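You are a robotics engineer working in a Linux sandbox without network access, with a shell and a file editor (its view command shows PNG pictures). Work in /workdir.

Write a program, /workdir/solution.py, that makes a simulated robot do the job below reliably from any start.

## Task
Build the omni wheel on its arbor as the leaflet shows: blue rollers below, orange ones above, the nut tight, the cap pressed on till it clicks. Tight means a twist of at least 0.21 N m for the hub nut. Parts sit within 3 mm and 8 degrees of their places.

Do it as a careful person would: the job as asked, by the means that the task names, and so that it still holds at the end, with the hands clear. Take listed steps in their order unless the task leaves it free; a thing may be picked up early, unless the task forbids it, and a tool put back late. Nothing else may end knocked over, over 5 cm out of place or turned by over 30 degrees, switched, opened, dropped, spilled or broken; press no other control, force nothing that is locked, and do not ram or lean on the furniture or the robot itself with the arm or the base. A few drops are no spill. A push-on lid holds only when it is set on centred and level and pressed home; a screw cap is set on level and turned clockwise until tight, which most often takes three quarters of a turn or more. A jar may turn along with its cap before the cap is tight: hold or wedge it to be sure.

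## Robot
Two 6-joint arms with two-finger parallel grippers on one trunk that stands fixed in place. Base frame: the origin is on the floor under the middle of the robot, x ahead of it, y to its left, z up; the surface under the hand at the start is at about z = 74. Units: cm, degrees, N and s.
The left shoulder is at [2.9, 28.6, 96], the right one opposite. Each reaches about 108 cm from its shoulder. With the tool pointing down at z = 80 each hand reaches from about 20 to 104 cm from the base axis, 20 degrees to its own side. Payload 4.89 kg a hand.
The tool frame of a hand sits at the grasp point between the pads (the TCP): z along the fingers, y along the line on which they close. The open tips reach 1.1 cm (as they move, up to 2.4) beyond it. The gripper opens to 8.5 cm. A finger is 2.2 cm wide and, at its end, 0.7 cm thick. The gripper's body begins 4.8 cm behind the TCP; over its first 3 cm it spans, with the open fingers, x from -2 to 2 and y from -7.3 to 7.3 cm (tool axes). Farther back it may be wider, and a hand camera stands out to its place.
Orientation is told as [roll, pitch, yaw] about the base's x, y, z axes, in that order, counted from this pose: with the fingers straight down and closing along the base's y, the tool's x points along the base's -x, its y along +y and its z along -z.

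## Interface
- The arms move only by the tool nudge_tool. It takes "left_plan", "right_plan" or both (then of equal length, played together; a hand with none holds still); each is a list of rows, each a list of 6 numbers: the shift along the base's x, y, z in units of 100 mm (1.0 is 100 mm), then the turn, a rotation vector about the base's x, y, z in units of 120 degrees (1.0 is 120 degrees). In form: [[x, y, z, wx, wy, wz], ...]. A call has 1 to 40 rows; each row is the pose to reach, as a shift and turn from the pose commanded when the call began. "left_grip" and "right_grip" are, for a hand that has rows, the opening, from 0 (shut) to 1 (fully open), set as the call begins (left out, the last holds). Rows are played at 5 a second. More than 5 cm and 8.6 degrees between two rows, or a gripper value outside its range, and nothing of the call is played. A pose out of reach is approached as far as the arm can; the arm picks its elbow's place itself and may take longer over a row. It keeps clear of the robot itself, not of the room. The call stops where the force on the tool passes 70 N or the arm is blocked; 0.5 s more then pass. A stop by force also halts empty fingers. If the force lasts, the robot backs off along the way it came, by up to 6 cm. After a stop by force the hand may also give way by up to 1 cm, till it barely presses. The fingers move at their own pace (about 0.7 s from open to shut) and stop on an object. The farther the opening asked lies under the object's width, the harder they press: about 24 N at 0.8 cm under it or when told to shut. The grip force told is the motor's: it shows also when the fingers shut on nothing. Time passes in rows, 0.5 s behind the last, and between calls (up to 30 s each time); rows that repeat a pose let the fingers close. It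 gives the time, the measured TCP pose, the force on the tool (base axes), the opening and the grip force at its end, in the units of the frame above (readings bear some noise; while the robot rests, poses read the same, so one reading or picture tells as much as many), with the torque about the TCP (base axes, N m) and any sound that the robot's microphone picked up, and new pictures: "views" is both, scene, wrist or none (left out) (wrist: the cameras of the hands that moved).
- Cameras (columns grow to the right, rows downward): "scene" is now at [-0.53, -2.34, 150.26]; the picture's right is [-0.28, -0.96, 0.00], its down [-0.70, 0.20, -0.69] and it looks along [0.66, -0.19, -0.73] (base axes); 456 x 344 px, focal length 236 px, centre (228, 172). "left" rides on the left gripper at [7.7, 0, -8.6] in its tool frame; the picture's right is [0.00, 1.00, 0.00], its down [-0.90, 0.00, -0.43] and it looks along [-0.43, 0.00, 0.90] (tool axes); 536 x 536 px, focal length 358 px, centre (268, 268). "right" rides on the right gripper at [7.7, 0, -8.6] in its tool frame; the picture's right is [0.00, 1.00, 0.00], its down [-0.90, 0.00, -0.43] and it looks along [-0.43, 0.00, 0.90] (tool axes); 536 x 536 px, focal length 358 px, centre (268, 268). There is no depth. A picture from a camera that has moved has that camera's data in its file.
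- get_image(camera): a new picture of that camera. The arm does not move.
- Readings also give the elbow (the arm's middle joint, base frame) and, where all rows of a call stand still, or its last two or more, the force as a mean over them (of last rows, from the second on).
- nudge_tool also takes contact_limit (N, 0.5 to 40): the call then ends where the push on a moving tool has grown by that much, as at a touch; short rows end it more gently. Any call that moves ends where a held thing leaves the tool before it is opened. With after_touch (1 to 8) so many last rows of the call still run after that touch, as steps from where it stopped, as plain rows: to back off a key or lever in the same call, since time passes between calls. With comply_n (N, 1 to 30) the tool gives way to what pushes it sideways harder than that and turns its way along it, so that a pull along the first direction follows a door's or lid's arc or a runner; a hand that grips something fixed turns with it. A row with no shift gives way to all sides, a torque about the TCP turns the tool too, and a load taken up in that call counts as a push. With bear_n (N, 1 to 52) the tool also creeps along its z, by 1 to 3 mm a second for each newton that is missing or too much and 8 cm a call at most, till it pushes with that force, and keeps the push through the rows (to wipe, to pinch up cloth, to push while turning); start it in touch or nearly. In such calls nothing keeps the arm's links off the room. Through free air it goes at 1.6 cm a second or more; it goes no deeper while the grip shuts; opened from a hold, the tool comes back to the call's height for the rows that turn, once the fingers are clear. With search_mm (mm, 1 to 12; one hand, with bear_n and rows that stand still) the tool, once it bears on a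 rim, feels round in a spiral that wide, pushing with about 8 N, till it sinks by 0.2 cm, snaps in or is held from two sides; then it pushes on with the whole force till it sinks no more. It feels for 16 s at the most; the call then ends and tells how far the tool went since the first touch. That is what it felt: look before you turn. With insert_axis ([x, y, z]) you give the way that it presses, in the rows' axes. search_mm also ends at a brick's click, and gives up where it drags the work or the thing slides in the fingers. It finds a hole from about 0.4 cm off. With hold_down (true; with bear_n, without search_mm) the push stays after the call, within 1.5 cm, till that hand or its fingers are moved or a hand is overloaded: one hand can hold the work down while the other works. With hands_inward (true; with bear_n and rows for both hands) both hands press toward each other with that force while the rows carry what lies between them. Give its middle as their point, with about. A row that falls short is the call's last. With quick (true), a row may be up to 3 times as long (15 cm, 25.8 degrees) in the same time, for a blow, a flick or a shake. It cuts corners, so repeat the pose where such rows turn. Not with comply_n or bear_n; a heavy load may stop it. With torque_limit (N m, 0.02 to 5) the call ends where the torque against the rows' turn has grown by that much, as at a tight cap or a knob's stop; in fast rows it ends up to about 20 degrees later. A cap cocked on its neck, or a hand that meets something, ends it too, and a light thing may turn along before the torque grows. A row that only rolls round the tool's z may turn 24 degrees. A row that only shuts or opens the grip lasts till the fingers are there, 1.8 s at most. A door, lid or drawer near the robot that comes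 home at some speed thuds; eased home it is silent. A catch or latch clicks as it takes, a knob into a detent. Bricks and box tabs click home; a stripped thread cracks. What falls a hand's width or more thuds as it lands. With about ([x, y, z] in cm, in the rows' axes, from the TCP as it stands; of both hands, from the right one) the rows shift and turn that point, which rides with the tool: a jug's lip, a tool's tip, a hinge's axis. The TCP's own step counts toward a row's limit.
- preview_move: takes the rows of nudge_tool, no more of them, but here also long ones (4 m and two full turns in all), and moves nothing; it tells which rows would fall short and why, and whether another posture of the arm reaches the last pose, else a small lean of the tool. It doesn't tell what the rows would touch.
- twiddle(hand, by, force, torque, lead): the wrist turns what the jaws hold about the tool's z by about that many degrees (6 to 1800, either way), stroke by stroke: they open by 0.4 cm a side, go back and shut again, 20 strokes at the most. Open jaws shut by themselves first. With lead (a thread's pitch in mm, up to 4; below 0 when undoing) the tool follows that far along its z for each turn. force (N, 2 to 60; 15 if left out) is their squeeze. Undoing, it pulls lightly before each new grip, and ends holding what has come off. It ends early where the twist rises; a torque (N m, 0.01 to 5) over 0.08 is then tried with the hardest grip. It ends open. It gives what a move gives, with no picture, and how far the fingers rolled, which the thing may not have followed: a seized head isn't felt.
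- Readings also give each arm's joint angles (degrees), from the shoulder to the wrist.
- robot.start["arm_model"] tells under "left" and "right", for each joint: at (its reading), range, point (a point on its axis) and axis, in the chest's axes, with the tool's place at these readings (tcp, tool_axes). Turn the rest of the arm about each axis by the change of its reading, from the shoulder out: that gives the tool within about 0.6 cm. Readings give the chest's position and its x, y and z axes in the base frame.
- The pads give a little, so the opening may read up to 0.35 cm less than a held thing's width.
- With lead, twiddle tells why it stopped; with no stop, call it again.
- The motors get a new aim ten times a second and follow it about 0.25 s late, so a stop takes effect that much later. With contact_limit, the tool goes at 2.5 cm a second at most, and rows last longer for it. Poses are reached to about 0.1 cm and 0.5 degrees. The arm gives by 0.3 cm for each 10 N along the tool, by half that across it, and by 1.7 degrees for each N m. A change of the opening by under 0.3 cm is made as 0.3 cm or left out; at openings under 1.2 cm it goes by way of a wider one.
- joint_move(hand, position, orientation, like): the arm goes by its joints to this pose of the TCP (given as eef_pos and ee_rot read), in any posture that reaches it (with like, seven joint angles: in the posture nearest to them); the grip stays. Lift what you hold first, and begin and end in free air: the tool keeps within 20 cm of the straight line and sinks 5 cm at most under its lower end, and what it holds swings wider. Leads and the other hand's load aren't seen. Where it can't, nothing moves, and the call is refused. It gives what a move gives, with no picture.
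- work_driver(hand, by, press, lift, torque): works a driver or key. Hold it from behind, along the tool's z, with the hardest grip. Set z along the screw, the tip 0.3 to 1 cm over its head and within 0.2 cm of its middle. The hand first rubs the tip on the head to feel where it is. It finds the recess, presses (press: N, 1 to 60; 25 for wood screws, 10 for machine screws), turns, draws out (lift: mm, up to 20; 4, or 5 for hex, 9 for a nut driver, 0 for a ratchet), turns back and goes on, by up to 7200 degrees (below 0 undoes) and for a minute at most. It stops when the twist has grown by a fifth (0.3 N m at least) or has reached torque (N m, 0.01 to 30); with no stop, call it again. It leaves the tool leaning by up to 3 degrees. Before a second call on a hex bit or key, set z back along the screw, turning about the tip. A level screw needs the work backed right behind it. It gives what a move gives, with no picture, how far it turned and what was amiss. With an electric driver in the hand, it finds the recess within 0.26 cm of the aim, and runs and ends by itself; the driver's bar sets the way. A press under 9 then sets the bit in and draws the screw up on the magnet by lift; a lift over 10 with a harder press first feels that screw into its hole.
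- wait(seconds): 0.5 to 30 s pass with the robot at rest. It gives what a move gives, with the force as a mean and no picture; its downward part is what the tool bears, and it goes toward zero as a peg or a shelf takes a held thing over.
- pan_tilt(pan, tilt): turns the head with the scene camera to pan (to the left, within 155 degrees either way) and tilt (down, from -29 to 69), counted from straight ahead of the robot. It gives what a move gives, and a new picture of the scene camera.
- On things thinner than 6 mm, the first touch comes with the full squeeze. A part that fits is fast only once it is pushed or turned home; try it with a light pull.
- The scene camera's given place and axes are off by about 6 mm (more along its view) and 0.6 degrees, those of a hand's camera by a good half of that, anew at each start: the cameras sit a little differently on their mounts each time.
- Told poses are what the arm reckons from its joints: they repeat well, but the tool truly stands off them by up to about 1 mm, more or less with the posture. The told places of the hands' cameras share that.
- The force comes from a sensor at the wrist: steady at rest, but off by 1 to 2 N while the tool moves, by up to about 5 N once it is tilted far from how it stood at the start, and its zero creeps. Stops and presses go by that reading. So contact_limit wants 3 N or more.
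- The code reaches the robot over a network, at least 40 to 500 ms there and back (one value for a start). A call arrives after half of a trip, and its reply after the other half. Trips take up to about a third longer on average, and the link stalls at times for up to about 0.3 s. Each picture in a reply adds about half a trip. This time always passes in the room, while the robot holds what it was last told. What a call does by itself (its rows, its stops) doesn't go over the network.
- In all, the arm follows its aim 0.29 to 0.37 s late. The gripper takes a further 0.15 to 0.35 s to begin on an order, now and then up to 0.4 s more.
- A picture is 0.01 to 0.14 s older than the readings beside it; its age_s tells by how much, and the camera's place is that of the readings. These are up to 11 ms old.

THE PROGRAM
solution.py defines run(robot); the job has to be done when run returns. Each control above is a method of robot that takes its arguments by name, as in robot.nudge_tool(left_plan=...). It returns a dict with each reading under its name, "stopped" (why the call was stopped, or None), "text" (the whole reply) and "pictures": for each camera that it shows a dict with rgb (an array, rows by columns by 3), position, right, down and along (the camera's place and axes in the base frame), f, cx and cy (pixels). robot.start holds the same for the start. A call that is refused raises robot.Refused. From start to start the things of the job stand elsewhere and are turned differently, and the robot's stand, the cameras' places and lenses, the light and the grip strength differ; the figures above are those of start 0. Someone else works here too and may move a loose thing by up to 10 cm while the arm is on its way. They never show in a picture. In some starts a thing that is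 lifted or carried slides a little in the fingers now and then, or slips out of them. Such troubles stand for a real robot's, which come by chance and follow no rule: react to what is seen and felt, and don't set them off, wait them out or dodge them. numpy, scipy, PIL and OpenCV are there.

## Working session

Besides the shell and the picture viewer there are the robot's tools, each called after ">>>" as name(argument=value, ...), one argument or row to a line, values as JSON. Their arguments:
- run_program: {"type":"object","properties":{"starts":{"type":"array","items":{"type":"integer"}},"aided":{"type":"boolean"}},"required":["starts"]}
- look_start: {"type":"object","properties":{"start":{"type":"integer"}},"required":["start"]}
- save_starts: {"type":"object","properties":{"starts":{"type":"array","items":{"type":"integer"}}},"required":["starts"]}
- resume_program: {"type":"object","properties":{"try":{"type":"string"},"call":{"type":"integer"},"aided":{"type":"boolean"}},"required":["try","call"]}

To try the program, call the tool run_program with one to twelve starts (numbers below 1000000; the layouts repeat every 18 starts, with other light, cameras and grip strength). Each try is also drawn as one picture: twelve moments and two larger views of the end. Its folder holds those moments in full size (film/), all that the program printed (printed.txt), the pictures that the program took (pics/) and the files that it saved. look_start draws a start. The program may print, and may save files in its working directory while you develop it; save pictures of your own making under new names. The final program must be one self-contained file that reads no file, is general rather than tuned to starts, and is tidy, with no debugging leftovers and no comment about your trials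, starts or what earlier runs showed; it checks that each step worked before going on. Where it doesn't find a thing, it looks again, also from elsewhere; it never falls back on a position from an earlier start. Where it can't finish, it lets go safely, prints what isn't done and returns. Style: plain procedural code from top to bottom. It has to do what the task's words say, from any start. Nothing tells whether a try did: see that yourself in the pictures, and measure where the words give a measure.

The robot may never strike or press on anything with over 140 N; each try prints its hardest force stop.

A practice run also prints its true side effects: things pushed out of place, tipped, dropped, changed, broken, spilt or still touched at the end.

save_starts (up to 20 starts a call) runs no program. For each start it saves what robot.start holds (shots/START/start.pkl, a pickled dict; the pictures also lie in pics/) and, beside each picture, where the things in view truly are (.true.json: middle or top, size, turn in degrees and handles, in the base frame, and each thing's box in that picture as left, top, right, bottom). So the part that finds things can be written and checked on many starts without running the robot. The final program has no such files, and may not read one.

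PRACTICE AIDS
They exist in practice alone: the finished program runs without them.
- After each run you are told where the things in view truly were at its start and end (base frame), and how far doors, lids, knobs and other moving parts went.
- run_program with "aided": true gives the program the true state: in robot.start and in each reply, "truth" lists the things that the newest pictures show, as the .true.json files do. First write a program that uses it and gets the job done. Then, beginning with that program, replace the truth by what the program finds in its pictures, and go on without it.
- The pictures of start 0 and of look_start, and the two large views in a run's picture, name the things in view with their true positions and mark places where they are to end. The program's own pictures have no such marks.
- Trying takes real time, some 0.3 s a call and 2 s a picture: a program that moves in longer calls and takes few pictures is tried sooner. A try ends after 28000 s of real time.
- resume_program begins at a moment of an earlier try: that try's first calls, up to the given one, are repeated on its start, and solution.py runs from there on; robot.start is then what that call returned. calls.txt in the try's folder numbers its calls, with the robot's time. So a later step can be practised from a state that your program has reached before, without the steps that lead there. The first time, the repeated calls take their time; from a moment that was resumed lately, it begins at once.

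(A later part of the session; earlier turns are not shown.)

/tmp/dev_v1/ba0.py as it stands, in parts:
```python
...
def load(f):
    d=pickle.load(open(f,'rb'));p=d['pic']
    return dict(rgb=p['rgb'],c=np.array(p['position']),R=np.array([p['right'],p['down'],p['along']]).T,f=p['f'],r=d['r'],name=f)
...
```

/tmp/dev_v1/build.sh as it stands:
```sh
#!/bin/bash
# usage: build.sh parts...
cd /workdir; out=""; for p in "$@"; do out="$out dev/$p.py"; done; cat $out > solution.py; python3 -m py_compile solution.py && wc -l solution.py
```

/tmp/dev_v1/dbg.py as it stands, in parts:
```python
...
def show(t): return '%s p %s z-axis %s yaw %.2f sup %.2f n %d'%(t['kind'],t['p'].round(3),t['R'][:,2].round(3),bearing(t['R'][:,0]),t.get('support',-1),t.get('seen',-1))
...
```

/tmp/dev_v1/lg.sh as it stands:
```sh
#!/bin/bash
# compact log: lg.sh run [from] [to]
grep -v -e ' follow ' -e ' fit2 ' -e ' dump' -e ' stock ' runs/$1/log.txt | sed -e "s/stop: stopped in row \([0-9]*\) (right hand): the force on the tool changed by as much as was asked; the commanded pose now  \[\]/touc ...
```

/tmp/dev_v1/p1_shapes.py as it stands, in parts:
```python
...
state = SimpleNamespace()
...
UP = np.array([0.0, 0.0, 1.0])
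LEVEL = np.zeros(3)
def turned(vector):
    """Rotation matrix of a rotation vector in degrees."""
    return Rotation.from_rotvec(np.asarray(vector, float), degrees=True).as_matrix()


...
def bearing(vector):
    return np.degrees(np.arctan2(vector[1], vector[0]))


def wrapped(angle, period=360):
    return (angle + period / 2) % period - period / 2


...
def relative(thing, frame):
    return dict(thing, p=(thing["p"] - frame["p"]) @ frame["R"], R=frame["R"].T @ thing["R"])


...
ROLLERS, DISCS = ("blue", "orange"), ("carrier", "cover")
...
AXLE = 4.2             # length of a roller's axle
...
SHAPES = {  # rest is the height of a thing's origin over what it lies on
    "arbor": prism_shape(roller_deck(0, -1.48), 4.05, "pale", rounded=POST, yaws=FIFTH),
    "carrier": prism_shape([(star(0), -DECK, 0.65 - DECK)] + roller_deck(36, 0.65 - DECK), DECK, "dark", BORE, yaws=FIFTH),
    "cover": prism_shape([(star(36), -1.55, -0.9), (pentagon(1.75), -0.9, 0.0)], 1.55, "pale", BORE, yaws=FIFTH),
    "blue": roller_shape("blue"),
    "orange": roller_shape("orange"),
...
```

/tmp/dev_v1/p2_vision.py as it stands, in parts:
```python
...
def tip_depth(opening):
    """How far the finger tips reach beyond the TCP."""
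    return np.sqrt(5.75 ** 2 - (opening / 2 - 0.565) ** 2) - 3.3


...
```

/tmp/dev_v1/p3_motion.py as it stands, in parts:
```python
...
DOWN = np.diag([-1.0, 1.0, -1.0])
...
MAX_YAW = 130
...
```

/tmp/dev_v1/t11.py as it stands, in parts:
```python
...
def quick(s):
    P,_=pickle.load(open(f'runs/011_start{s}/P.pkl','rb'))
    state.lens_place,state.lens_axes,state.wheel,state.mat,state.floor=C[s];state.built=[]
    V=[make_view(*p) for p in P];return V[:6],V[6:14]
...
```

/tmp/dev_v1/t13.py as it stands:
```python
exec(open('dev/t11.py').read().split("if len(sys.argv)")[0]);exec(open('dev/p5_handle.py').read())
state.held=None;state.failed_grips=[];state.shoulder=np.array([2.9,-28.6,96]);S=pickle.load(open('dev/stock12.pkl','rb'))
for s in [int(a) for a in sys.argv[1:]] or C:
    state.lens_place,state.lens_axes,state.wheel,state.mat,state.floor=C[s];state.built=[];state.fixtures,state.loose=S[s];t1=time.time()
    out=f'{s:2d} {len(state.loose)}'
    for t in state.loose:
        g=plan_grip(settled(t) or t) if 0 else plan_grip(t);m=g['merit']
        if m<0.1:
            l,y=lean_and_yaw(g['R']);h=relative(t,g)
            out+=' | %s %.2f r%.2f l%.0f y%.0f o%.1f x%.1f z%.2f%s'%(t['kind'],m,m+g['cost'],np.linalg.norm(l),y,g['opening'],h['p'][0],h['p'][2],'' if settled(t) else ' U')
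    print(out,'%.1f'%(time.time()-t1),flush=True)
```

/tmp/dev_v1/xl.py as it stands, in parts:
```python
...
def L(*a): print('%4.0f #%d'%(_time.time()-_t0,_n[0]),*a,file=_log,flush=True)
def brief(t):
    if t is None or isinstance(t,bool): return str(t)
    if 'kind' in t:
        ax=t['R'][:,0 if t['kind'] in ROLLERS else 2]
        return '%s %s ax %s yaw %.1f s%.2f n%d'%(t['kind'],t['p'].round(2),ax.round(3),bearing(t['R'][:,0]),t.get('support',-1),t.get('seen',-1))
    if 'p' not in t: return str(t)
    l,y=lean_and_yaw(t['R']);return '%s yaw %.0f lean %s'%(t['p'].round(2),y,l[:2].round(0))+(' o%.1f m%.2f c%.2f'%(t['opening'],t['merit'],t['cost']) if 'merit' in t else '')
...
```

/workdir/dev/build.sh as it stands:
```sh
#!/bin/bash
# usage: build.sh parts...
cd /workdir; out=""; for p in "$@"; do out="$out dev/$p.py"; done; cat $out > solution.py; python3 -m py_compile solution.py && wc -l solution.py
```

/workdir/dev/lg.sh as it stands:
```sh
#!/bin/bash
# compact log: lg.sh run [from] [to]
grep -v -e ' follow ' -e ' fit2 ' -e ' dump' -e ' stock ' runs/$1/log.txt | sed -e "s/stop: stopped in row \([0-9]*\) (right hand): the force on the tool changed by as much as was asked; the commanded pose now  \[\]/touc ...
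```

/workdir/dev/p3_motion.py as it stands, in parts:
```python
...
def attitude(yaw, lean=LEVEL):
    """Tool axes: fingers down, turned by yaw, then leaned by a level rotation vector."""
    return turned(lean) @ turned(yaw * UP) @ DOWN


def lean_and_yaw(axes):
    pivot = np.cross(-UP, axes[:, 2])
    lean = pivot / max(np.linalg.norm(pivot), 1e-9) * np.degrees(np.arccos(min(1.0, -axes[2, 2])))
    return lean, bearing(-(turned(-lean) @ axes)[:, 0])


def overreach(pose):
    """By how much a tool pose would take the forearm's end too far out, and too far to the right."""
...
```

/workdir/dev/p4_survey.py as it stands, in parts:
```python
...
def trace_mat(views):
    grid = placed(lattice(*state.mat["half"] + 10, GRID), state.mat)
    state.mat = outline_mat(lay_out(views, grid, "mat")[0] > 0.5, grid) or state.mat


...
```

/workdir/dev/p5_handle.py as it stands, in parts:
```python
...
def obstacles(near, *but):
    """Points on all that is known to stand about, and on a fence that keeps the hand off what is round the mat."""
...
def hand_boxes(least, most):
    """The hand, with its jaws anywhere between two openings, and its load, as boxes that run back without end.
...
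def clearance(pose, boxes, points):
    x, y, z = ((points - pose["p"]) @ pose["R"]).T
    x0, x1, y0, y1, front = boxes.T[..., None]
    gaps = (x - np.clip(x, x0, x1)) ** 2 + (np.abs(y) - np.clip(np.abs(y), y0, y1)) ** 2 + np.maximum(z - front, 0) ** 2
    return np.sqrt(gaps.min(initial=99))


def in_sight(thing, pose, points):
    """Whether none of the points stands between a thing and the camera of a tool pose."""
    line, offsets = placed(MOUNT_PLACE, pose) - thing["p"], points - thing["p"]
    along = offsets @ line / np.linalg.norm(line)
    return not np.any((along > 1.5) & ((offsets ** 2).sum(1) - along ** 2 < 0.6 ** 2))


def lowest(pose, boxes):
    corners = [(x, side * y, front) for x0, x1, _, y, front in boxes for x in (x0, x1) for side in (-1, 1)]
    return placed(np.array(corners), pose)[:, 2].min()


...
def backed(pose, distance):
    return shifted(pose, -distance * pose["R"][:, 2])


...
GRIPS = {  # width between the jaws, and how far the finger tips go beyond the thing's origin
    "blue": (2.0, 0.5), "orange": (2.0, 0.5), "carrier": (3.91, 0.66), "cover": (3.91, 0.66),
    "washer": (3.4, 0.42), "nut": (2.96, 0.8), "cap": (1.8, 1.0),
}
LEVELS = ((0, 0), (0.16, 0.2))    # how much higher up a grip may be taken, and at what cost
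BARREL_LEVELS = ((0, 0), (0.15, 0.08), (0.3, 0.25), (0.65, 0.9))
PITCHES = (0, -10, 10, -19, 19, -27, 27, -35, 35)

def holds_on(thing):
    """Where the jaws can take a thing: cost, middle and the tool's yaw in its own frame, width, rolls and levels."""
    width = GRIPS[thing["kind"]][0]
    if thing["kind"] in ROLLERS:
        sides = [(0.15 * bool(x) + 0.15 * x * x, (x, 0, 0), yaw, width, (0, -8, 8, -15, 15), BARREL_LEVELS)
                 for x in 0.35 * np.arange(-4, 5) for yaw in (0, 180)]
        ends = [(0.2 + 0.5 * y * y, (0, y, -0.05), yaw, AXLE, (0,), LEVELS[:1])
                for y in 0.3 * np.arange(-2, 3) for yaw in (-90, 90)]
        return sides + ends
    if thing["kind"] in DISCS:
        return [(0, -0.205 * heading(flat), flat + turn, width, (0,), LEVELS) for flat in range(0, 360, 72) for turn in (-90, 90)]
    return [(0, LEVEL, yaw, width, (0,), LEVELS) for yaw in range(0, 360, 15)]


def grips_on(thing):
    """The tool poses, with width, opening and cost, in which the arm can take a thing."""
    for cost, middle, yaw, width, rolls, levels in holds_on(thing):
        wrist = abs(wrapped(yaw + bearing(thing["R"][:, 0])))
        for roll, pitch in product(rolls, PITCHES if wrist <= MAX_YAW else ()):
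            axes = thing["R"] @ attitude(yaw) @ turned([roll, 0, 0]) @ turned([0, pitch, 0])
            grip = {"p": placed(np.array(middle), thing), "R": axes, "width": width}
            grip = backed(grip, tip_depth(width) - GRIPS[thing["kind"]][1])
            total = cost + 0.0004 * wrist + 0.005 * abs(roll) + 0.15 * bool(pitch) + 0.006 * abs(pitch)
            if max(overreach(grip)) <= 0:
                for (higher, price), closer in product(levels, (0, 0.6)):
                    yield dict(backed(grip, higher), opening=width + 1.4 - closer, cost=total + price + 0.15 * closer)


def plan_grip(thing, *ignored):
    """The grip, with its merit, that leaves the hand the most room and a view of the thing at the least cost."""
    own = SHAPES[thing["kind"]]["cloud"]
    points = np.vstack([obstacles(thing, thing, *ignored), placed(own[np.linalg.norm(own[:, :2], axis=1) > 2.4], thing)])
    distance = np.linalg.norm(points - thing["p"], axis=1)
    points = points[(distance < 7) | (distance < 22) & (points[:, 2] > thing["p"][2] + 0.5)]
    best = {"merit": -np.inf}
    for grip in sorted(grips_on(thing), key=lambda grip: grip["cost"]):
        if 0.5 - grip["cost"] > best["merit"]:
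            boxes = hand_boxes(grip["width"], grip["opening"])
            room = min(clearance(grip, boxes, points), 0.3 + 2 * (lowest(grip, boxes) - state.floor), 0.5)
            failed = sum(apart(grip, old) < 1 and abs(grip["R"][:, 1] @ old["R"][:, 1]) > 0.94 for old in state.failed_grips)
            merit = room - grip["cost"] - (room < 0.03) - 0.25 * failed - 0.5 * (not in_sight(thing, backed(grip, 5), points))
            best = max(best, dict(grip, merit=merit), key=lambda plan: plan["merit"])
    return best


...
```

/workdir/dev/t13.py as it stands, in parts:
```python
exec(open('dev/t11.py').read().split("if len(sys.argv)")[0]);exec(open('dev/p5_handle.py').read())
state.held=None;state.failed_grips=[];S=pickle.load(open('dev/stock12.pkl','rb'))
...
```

```bash
cd /workdir; python3 - <<'E'
p='dev/p5_handle.py';s=open(p).read()
s=s.replace('''    best = {"merit": -np.inf}
''','''    best, floor = {"merit": -np.inf}, np.clip(thing["p"][2] - SHAPES[thing["kind"]]["rest"], state.floor - 0.2, state.floor)
''').replace("0.3 + 2 * (lowest(grip, boxes) - state.floor), 0.5)","0.3 + 2 * (lowest(grip, boxes) - floor), 0.5)")
open(p,'w').write(s)
E
python3 dev/t13.py 12 2; grep -h 'grasp' runs/014_start{1,8,2,3,12}/log.txt | grep -v 'c0.0[0-9]' | cut -c1-175
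```

```text
12 15 half [18.1 28.9] wheel over [-13. -24.]
     blue [-11.  22.] m-0.58 r0.06 l16 y33 o2.8 x0.0 z2.23 [blue 0.48->-0.58] [nut 0.48->0.37]
     blue [-5. -6.] m-0.83 r0.17 l15 y-62 o3.4 x-0.0 z2.58 U [blue 0.48->-0.83]
     orange [ -8. -34.] m-1.45 r0.07 l14 y-6 o2.8 x-0.7 z2.81 U 4.4
 2 15 half [18.  28.8] wheel over [-11. -23.]
     carrier [13. 27.] m-0.25 r0.10 l18 y2 o4.7 x0.0 z1.62 U
     orange [-5.  3.] m-0.41 r0.18 l9 y-42 o2.8 x-1.4 z1.93 U [blue 0.47->-0.41] [washer 0.50->-0.41] 2.0
 696 #205 grasp False [ 69.1  -27.65  78.56] yaw -36 lean [-13.   7.] o3.4 m-0.27 c0.59 open 3.41 held None
 763 #228 grasp False [ 69.63 -28.57  78.54] yaw -40 lean [ 4. 17.] o3.4 m-0.44 c0.77 open 3.41 held None
 832 #251 grasp False [ 68.3  -27.01  78.63] yaw -40 lean [-9. 12.] o3.4 m-0.62 c1.04 open 3.41 held None
 888 #272 grasp True [ 68.31 -29.13  77.52] yaw 47 lean [3. 3.] o5.6 m-0.23 c0.30 open 4.2 held orange [-0.8   0.    1.75] ax [ 0.01   1.    -0.002] yaw 89.4 s0.89 n103
1160 #344 grasp True [ 89.5  -22.1   76.88] yaw 0 lean [-0. 10.] o4.4 m0.13 c0.21 open 2.97 held nut [-0.   -0.02  1.57] ax [ 0.171 -0.004 -0.985] yaw -179.9 s0.84 n67
 259 #94 grasp True [ 70.31 -18.96  77.33] yaw -7 lean [15. -2.] o2.8 m0.25 c0.24 open 1.91 held blue [0.04 0.02 2.11] ax [ 1.    -0.011 -0.004] yaw -0.6 s0.87 n46
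 321 #114 grasp True [81.27  2.54 78.03] yaw -16 lean [0. 0.] o4.7 m0.06 c0.10 open 3.93 held carrier [-0.03 -0.19  1.67] ax [ 0.    -0.002 -1.   ] yaw 126.0 s0.70 n480
 577 #189 grasp True [ 74.02 -42.11  77.06] yaw -16 lean [-0. -0.] o5.6 m0.25 c0.25 open 4.2 held orange [0.46 0.   1.76] ax [ 0.008  1.    -0.001] yaw 89.5 s0.97 n108
 662 #215 grasp True [ 70.56 -12.75  77.53] yaw -63 lean [-1.  2.] o5.0 m-0.25 c0.32 open 4.2 held orange [0.01 0.01 1.8 ] ax [0.007 1.    0.001] yaw 89.6 s0.94 n106
 902 #290 grasp True [ 89.6  -23.42  76.87] yaw -0 lean [ 0. 10.] o4.4 m0.09 c0.21 open 2.92 held nut [-0.05  0.    1.61] ax [ 0.174  0.004 -0.985] yaw 180.0 s0.97 n67
 368 #126 grasp True [87.3  12.35 77.78] yaw 2 lean [  1. -19.] o4.7 m-0.25 c0.35 open 3.92 held carrier [ 0.01 -0.23  1.69] ax [-0.327 -0.    -0.945] yaw 124.6 s0.73 n487
 738 #231 grasp True [ 66.59 -41.73  77.26] yaw -5 lean [ 8. -1.] o3.4 m0.39 c0.11 open 1.8 held orange [ 0.14 -0.05  2.55] ax [-0.999 -0.043  0.003] yaw -177.5 s0.69 n48
 830 #259 grasp False [ 68.87 -12.51  78.47] yaw -40 lean [13. -8.] o3.4 m-0.09 c0.59 open 3.4 held None
 888 #282 grasp False [ 69.16 -12.4   78.34] yaw -41 lean [14. -7.] o3.4 m-0.46 c0.59 open 3.4 held None
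 943 #303 grasp True [ 68.86 -11.29  78.34] yaw -45 lean [ -0. -21.] o3.4 m-0.56 c0.86 open 1.64 held orange [-0.    0.01  2.9 ] ax [ 0.943 -0.02  -0.333] yaw -1.2 s0.71 n42
 577 #175 grasp True [ 64.63 -50.9   77.27] yaw -46 lean [ 6. -6.] o3.4 m0.37 c0.13 open 1.97 held orange [0.01 0.01 2.1 ] ax [ 1.    -0.008 -0.003] yaw -0.5 s0.90 n48
 627 #189 grasp True [ 65.02 -45.18  77.12] yaw -73 lean [ 2. -8.] o3.4 m-0.14 c0.29 open 1.97 held orange [0.69 0.01 1.91] ax [ 1.    -0.014 -0.006] yaw -0.8 s0.89 n57
 729 #217 grasp False [ 73.81 -40.36  78.09] yaw 24 lean [ 3. 25.] o3.4 m-0.12 c0.59 open 3.41 held None
 783 #238 grasp True [ 74.42 -39.13  76.97] yaw 29 lean [-12.  18.] o3.4 m-0.36 c0.61 open 1.92 held orange [1.42 0.01 2.18] ax [-1.    -0.002  0.003] yaw -179.9 s0.89 n73
 265 #94 grasp False [64.32  2.08 78.13] yaw 32 lean [7. 4.] o3.4 m-0.05 c0.55 open 3.4 held None
 331 #117 grasp False [63.78  1.13 77.77] yaw 33 lean [13.  8.] o3.4 m-0.25 c0.75 open 3.4 held None
 401 #140 grasp False [ 69.29 -25.45  78.56] yaw -62 lean [ 5. -6.] o3.4 m-0.35 c0.56 open 3.4 held None
 470 #163 grasp False [64.27  2.32 78.13] yaw 32 lean [7. 4.] o3.4 m-0.30 c0.55 open 3.4 held None
 535 #186 grasp False [63.09  2.21 78.15] yaw 33 lean [-0.  0.] o3.4 m-0.52 c0.83 open 3.4 held None
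 600 #209 grasp False [64.34  2.39 78.13] yaw 34 lean [7. 4.] o3.4 m-0.55 c0.55 open 3.4 held None
 665 #230 grasp True [ 68.62 -25.34  78.12] yaw -64 lean [  1. -16.] o3.4 m-0.64 c0.45 open 1.81 held blue [-0.02 -0.03  2.62] ax [1.    0.028 0.008] yaw 1.6 s0.76 n51
 751 #258 grasp False [63.02  2.2  78.15] yaw 32 lean [-0.  0.] o3.4 m-0.64 c0.83 open 3.4 held None
 816 #281 grasp False [62.58  0.81 77.91] yaw 30 lean [23. -8.] o3.4 m-0.80 c1.30 open 3.4 held None
 875 #303 grasp False [65.01  3.43 77.84] yaw 34 lean [-15.  22.] o3.4 m-0.86 c0.99 open 3.4 held None
 937 #326 grasp False [64.41  2.59 77.83] yaw 35 lean [7. 5.] o3.4 m-0.84 c0.40 open 3.4 held None
1001 #349 grasp False [63.88  3.56 78.13] yaw 36 lean [-7. -5.] o2.8 m-0.59 c0.64 open 2.79 held None
1069 #372 grasp False [64.1   3.29 77.17] yaw -51 lean [-0.  0.] o5.6 m-0.36 c0.42 open 5.6 held None
1136 #395 grasp False [63.66  1.33 78.06] yaw 34 lean [12.  8.] o3.4 m-0.65 c0.90 open 3.4 held None
1203 #418 grasp False [63.67  3.38 78.13] yaw 32 lean [-7. -4.] o3.4 m-0.76 c0.55 open 3.4 held None
```

```bash
cd /workdir; python3 - <<'E'
p='dev/p5_handle.py';s=open(p).read()
i,j=s.index('def holds_on'),s.index('def plan_grip')
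s=s[:i]+'''def holds_on(thing):
    """How the jaws can take a thing: cost, the tool's yaw from the thing's and its shift, width, rolls and levels."""
    width = GRIPS[thing["kind"]][0]
    if thing["kind"] in ROLLERS:
        sides = [(0.15 * bool(x) + 0.15 * x * x, yaw, (x, 0, 0), width, (0, -8, 8, -15, 15), BARREL_LEVELS)
                 for x in 0.35 * np.arange(-4, 5) for yaw in (0, 180)]
        ends = [(0.2 + 0.25 * x * x, yaw, (x, 0, 0), AXLE, (0,), LEVELS[:1]) for x in 0.4 * np.arange(-2, 3) for yaw in (-90, 90)]
        return sides + ends
    if thing["kind"] in DISCS:
        return [(0, flat + 90 * side, (0, 0.205 * side, 0), width, (0,), LEVELS) for flat in range(0, 360, 72) for side in (-1, 1)]
    return [(0, yaw, LEVEL, width, (0,), LEVELS) for yaw in range(0, 360, 15)]


def grips_on(thing):
    """The tool poses, with width, opening and cost, in which the arm can take a thing."""
    for cost, yaw, shift, width, rolls, levels in holds_on(thing):
        wrist = abs(wrapped(yaw + bearing(thing["R"][:, 0])))
        for roll, pitch in product(rolls, PITCHES if wrist <= MAX_YAW else ()):
            axes = thing["R"] @ attitude(yaw) @ turned([roll, 0, 0]) @ turned([0, pitch, 0])
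            grip = backed({"p": thing["p"] + axes @ shift, "R": axes, "width": width}, tip_depth(width) - GRIPS[thing["kind"]][1])
            total = cost + 0.0004 * wrist + 0.005 * abs(roll) + 0.15 * bool(pitch) + 0.006 * abs(pitch)
            if max(overreach(grip)) <= 0:
                for (higher, price), closer in product(levels, (0, 0.6)):
                    yield dict(backed(grip, higher), opening=width + 1.4 - closer, cost=total + price + 0.15 * closer)


'''+s[j:]
open(p,'w').write(s)
E
python3 dev/t13.py; cat > dev/t17.py <<'E'
exec(open('dev/t13.py').read().split("for s in")[0])
s=12;st=pickle.load(open(f'shots/{s}/start.pkl','rb'));state.shoulder=st["chest position"] + st["arm_model"]["right"]["point"][0] @ np.array(st["chest axes"])
views,_=quick(s);trace_mat(views);state.fixtures,state.loose=S[s]
t=min(state.loose,key=lambda t:relative(t,state.mat)['p'][1]);print(show(t),bearing(state.mat['R'][:,0]),state.floor,relative(t,state.mat)['p'])
P=obstacles(t,t)
for g in grips_on(t):
    if g['width']>4 and g['opening']>5.5 and abs(relative(t,g)['p'][0])<.1:
        b=hand_boxes(g['width'],g['opening']);print(np.round(np.r_[lean_and_yaw(g['R'])],0),round(clearance(g,b,P),2),round(lowest(g,b)-state.floor,2),in_sight(t,backed(g,5),P),np.round(overreach(g),1))
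print(overreach({'p':t['p']+2*UP,'R':DOWN}))
E
python3 dev/t17.py
```

```text
 0 15 half [18.1 28.9] wheel over [-11. -23.] 0.9
 1 15 half [18.2 28.9] wheel over [-14. -24.]
     orange [-6. -4.] m-0.63 r0.31 l36 y-35 o3.4 x1.4 z2.08 U [orange 0.49->-0.63] [orange 0.47->-0.63] 2.7
 2 15 half [18.  28.8] wheel over [-11. -23.]
     carrier [13. 27.] m-0.25 r0.10 l18 y2 o4.7 x0.0 z1.62 U
     orange [-5.  3.] m-0.41 r0.18 l9 y-42 o2.8 x-1.4 z1.93 U [blue 0.47->-0.41] [washer 0.50->-0.41] 2.1
 3 15 half [18.2 28.9] wheel over [-14. -25.]
     orange [-10. -20.] m-0.15 r0.14 l9 y-73 o3.4 x0.7 z1.93 [orange 0.50->-0.15] [orange 0.36->-0.15] [orange 0.50->-0.15] [orange -0.34->-0.15]
     orange [ -2. -16.] m-0.34 r0.08 l21 y27 o2.8 x1.0 z1.93 U [blue 0.48->-0.34] [orange -0.15->-0.34] 4.8
 4 15 half [18.1 28.8] wheel over [-11. -23.]
     carrier [14. 29.] m-0.47 r0.14 l27 y15 o4.7 x-0.0 z1.78 U
     cover [  5. -29.] m-0.16 r0.08 l10 y89 o5.3 x-0.0 z1.62 U 0.7
 8 15 half [18.  28.9] wheel over [-13. -24.]
     orange [-4.  7.] m-0.25 r0.06 l3 y-64 o5.0 x0.0 z1.74 U [blue 0.19->-0.25] [washer 0.50->-0.25] 1.9
 9 15 half [18.  28.8] wheel over [-20. -23.] 1.0
12 15 half [18.1 28.9] wheel over [-13. -24.]
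     blue [-11.  22.] m-0.58 r0.06 l16 y33 o2.8 x0.0 z2.23 [blue 0.48->-0.58] [nut 0.48->0.37]
     blue [-5. -6.] m-0.83 r0.17 l15 y-62 o3.4 x-0.0 z2.58 U [blue 0.48->-0.83]
     orange [ -8. -34.] m-1.27 r0.48 l29 y-5 o3.4 x1.4 z2.58 U 4.3
13 15 half [18.1 28.9] wheel over [-11. -23.]
     carrier [12. 25.] m-0.16 r0.15 l10 y26 o4.7 x-0.0 z1.62 U
     cap [-3. -1.] m-0.14 r0.15 l17 y60 o3.2 x0.0 z1.44 0.9
15 15 half [18.2 28.9] wheel over [-23. -25.] 1.0
16 15 half [18.2 28.9] wheel over [-20. -23.] 1.0
17 15 half [18.2 28.9] wheel over [-17. -24.]
     carrier [19. 28.] m-0.25 r0.10 l17 y3 o4.7 x0.0 z1.62 U 0.9
orange p [ 66.581 -53.236  74.271] x [ 0.981 -0.145 -0.13 ] z [ 0.13  -0.006  0.991] yaw -8.4 sup 0.93 n 40 sc 0.85 0.0 74.28129301107516 [ -8.069 -33.686  -0.01 ]
[-19.  10.   0. -97.] 3.02 -1.31 True [-27.2  -2.5]
[-27.  11.   0. -97.] 1.44 -1.42 True [-27.   -5.2]
[-35.  12.   0. -96.] 0.1 -1.51 True [-26.7  -7.7]
[-19.  10.   0.  83.] 1.18 -1.31 True [-27.2  -2.5]
[-27.  11.   0.  83.] 2.89 -1.42 True [-27.   -5.2]
[-35.  12.   0.  84.] 1.72 -1.51 True [-26.7  -7.7]
(np.float64(-30.646057746098023), np.float64(3.627194467039274))
```

```bash
cd /workdir; cat >> dev/xl.py <<'E'
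_take=take
def take(k,g):
    L('take',brief(k),'|',brief(g));return _take(k,g)
E
sed -i "s/grep -v -e ' follow '/grep -v -e ' take ' -e ' follow '/" dev/lg.sh
cat > dev/sum.py <<'E'
import sys,glob,re
for d in sorted(glob.glob(f'runs/{sys.argv[1]}_start*'),key=lambda d:int(d.split('start')[1])):
    t=open(d+'/log.txt').read().split('\n');ev=[]
    for l in t:
        m=re.match(r' *(\d+) #(\d+) +(.*)',l)
        if not m: continue
        n,x=m[2],m[3]
        if x.startswith('grasp False'): ev.append('G!'+n)
        elif x.startswith('carry None'): ev.append('SLID'+n)
        elif x.startswith('LAY'): ev.append('lay'+n)
        elif x.startswith('NOT SEATED'): ev.append('NS'+n)
        elif x.startswith('stock') and int(n)>35: ev.append('stock'+n)
        elif 'left the tool' in x: ev.append('DROP'+n)
        elif x.startswith('* nudge') and 'contact_limit' not in x and 'bear_n' not in x: ev.append('STOP'+n)
        elif 'thud' in x: ev.append('thud'+n)
        elif 'search_mm' in x and x.startswith('*'): ev.append('search'+n)
        elif x.startswith('height') and 0.42<float(x.split()[1]) and kind in('blue','orange'): ev.append('h'+n)
        if x.startswith('take'): kind=x.split()[1]
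    print(d[5:],t[-2].split()[:2],' '.join(ev))
E
dev/build.sh p1_shapes p2_vision p3_motion p4_survey p5_handle p6_build xc xl
```

```text
1228 solution.py
```

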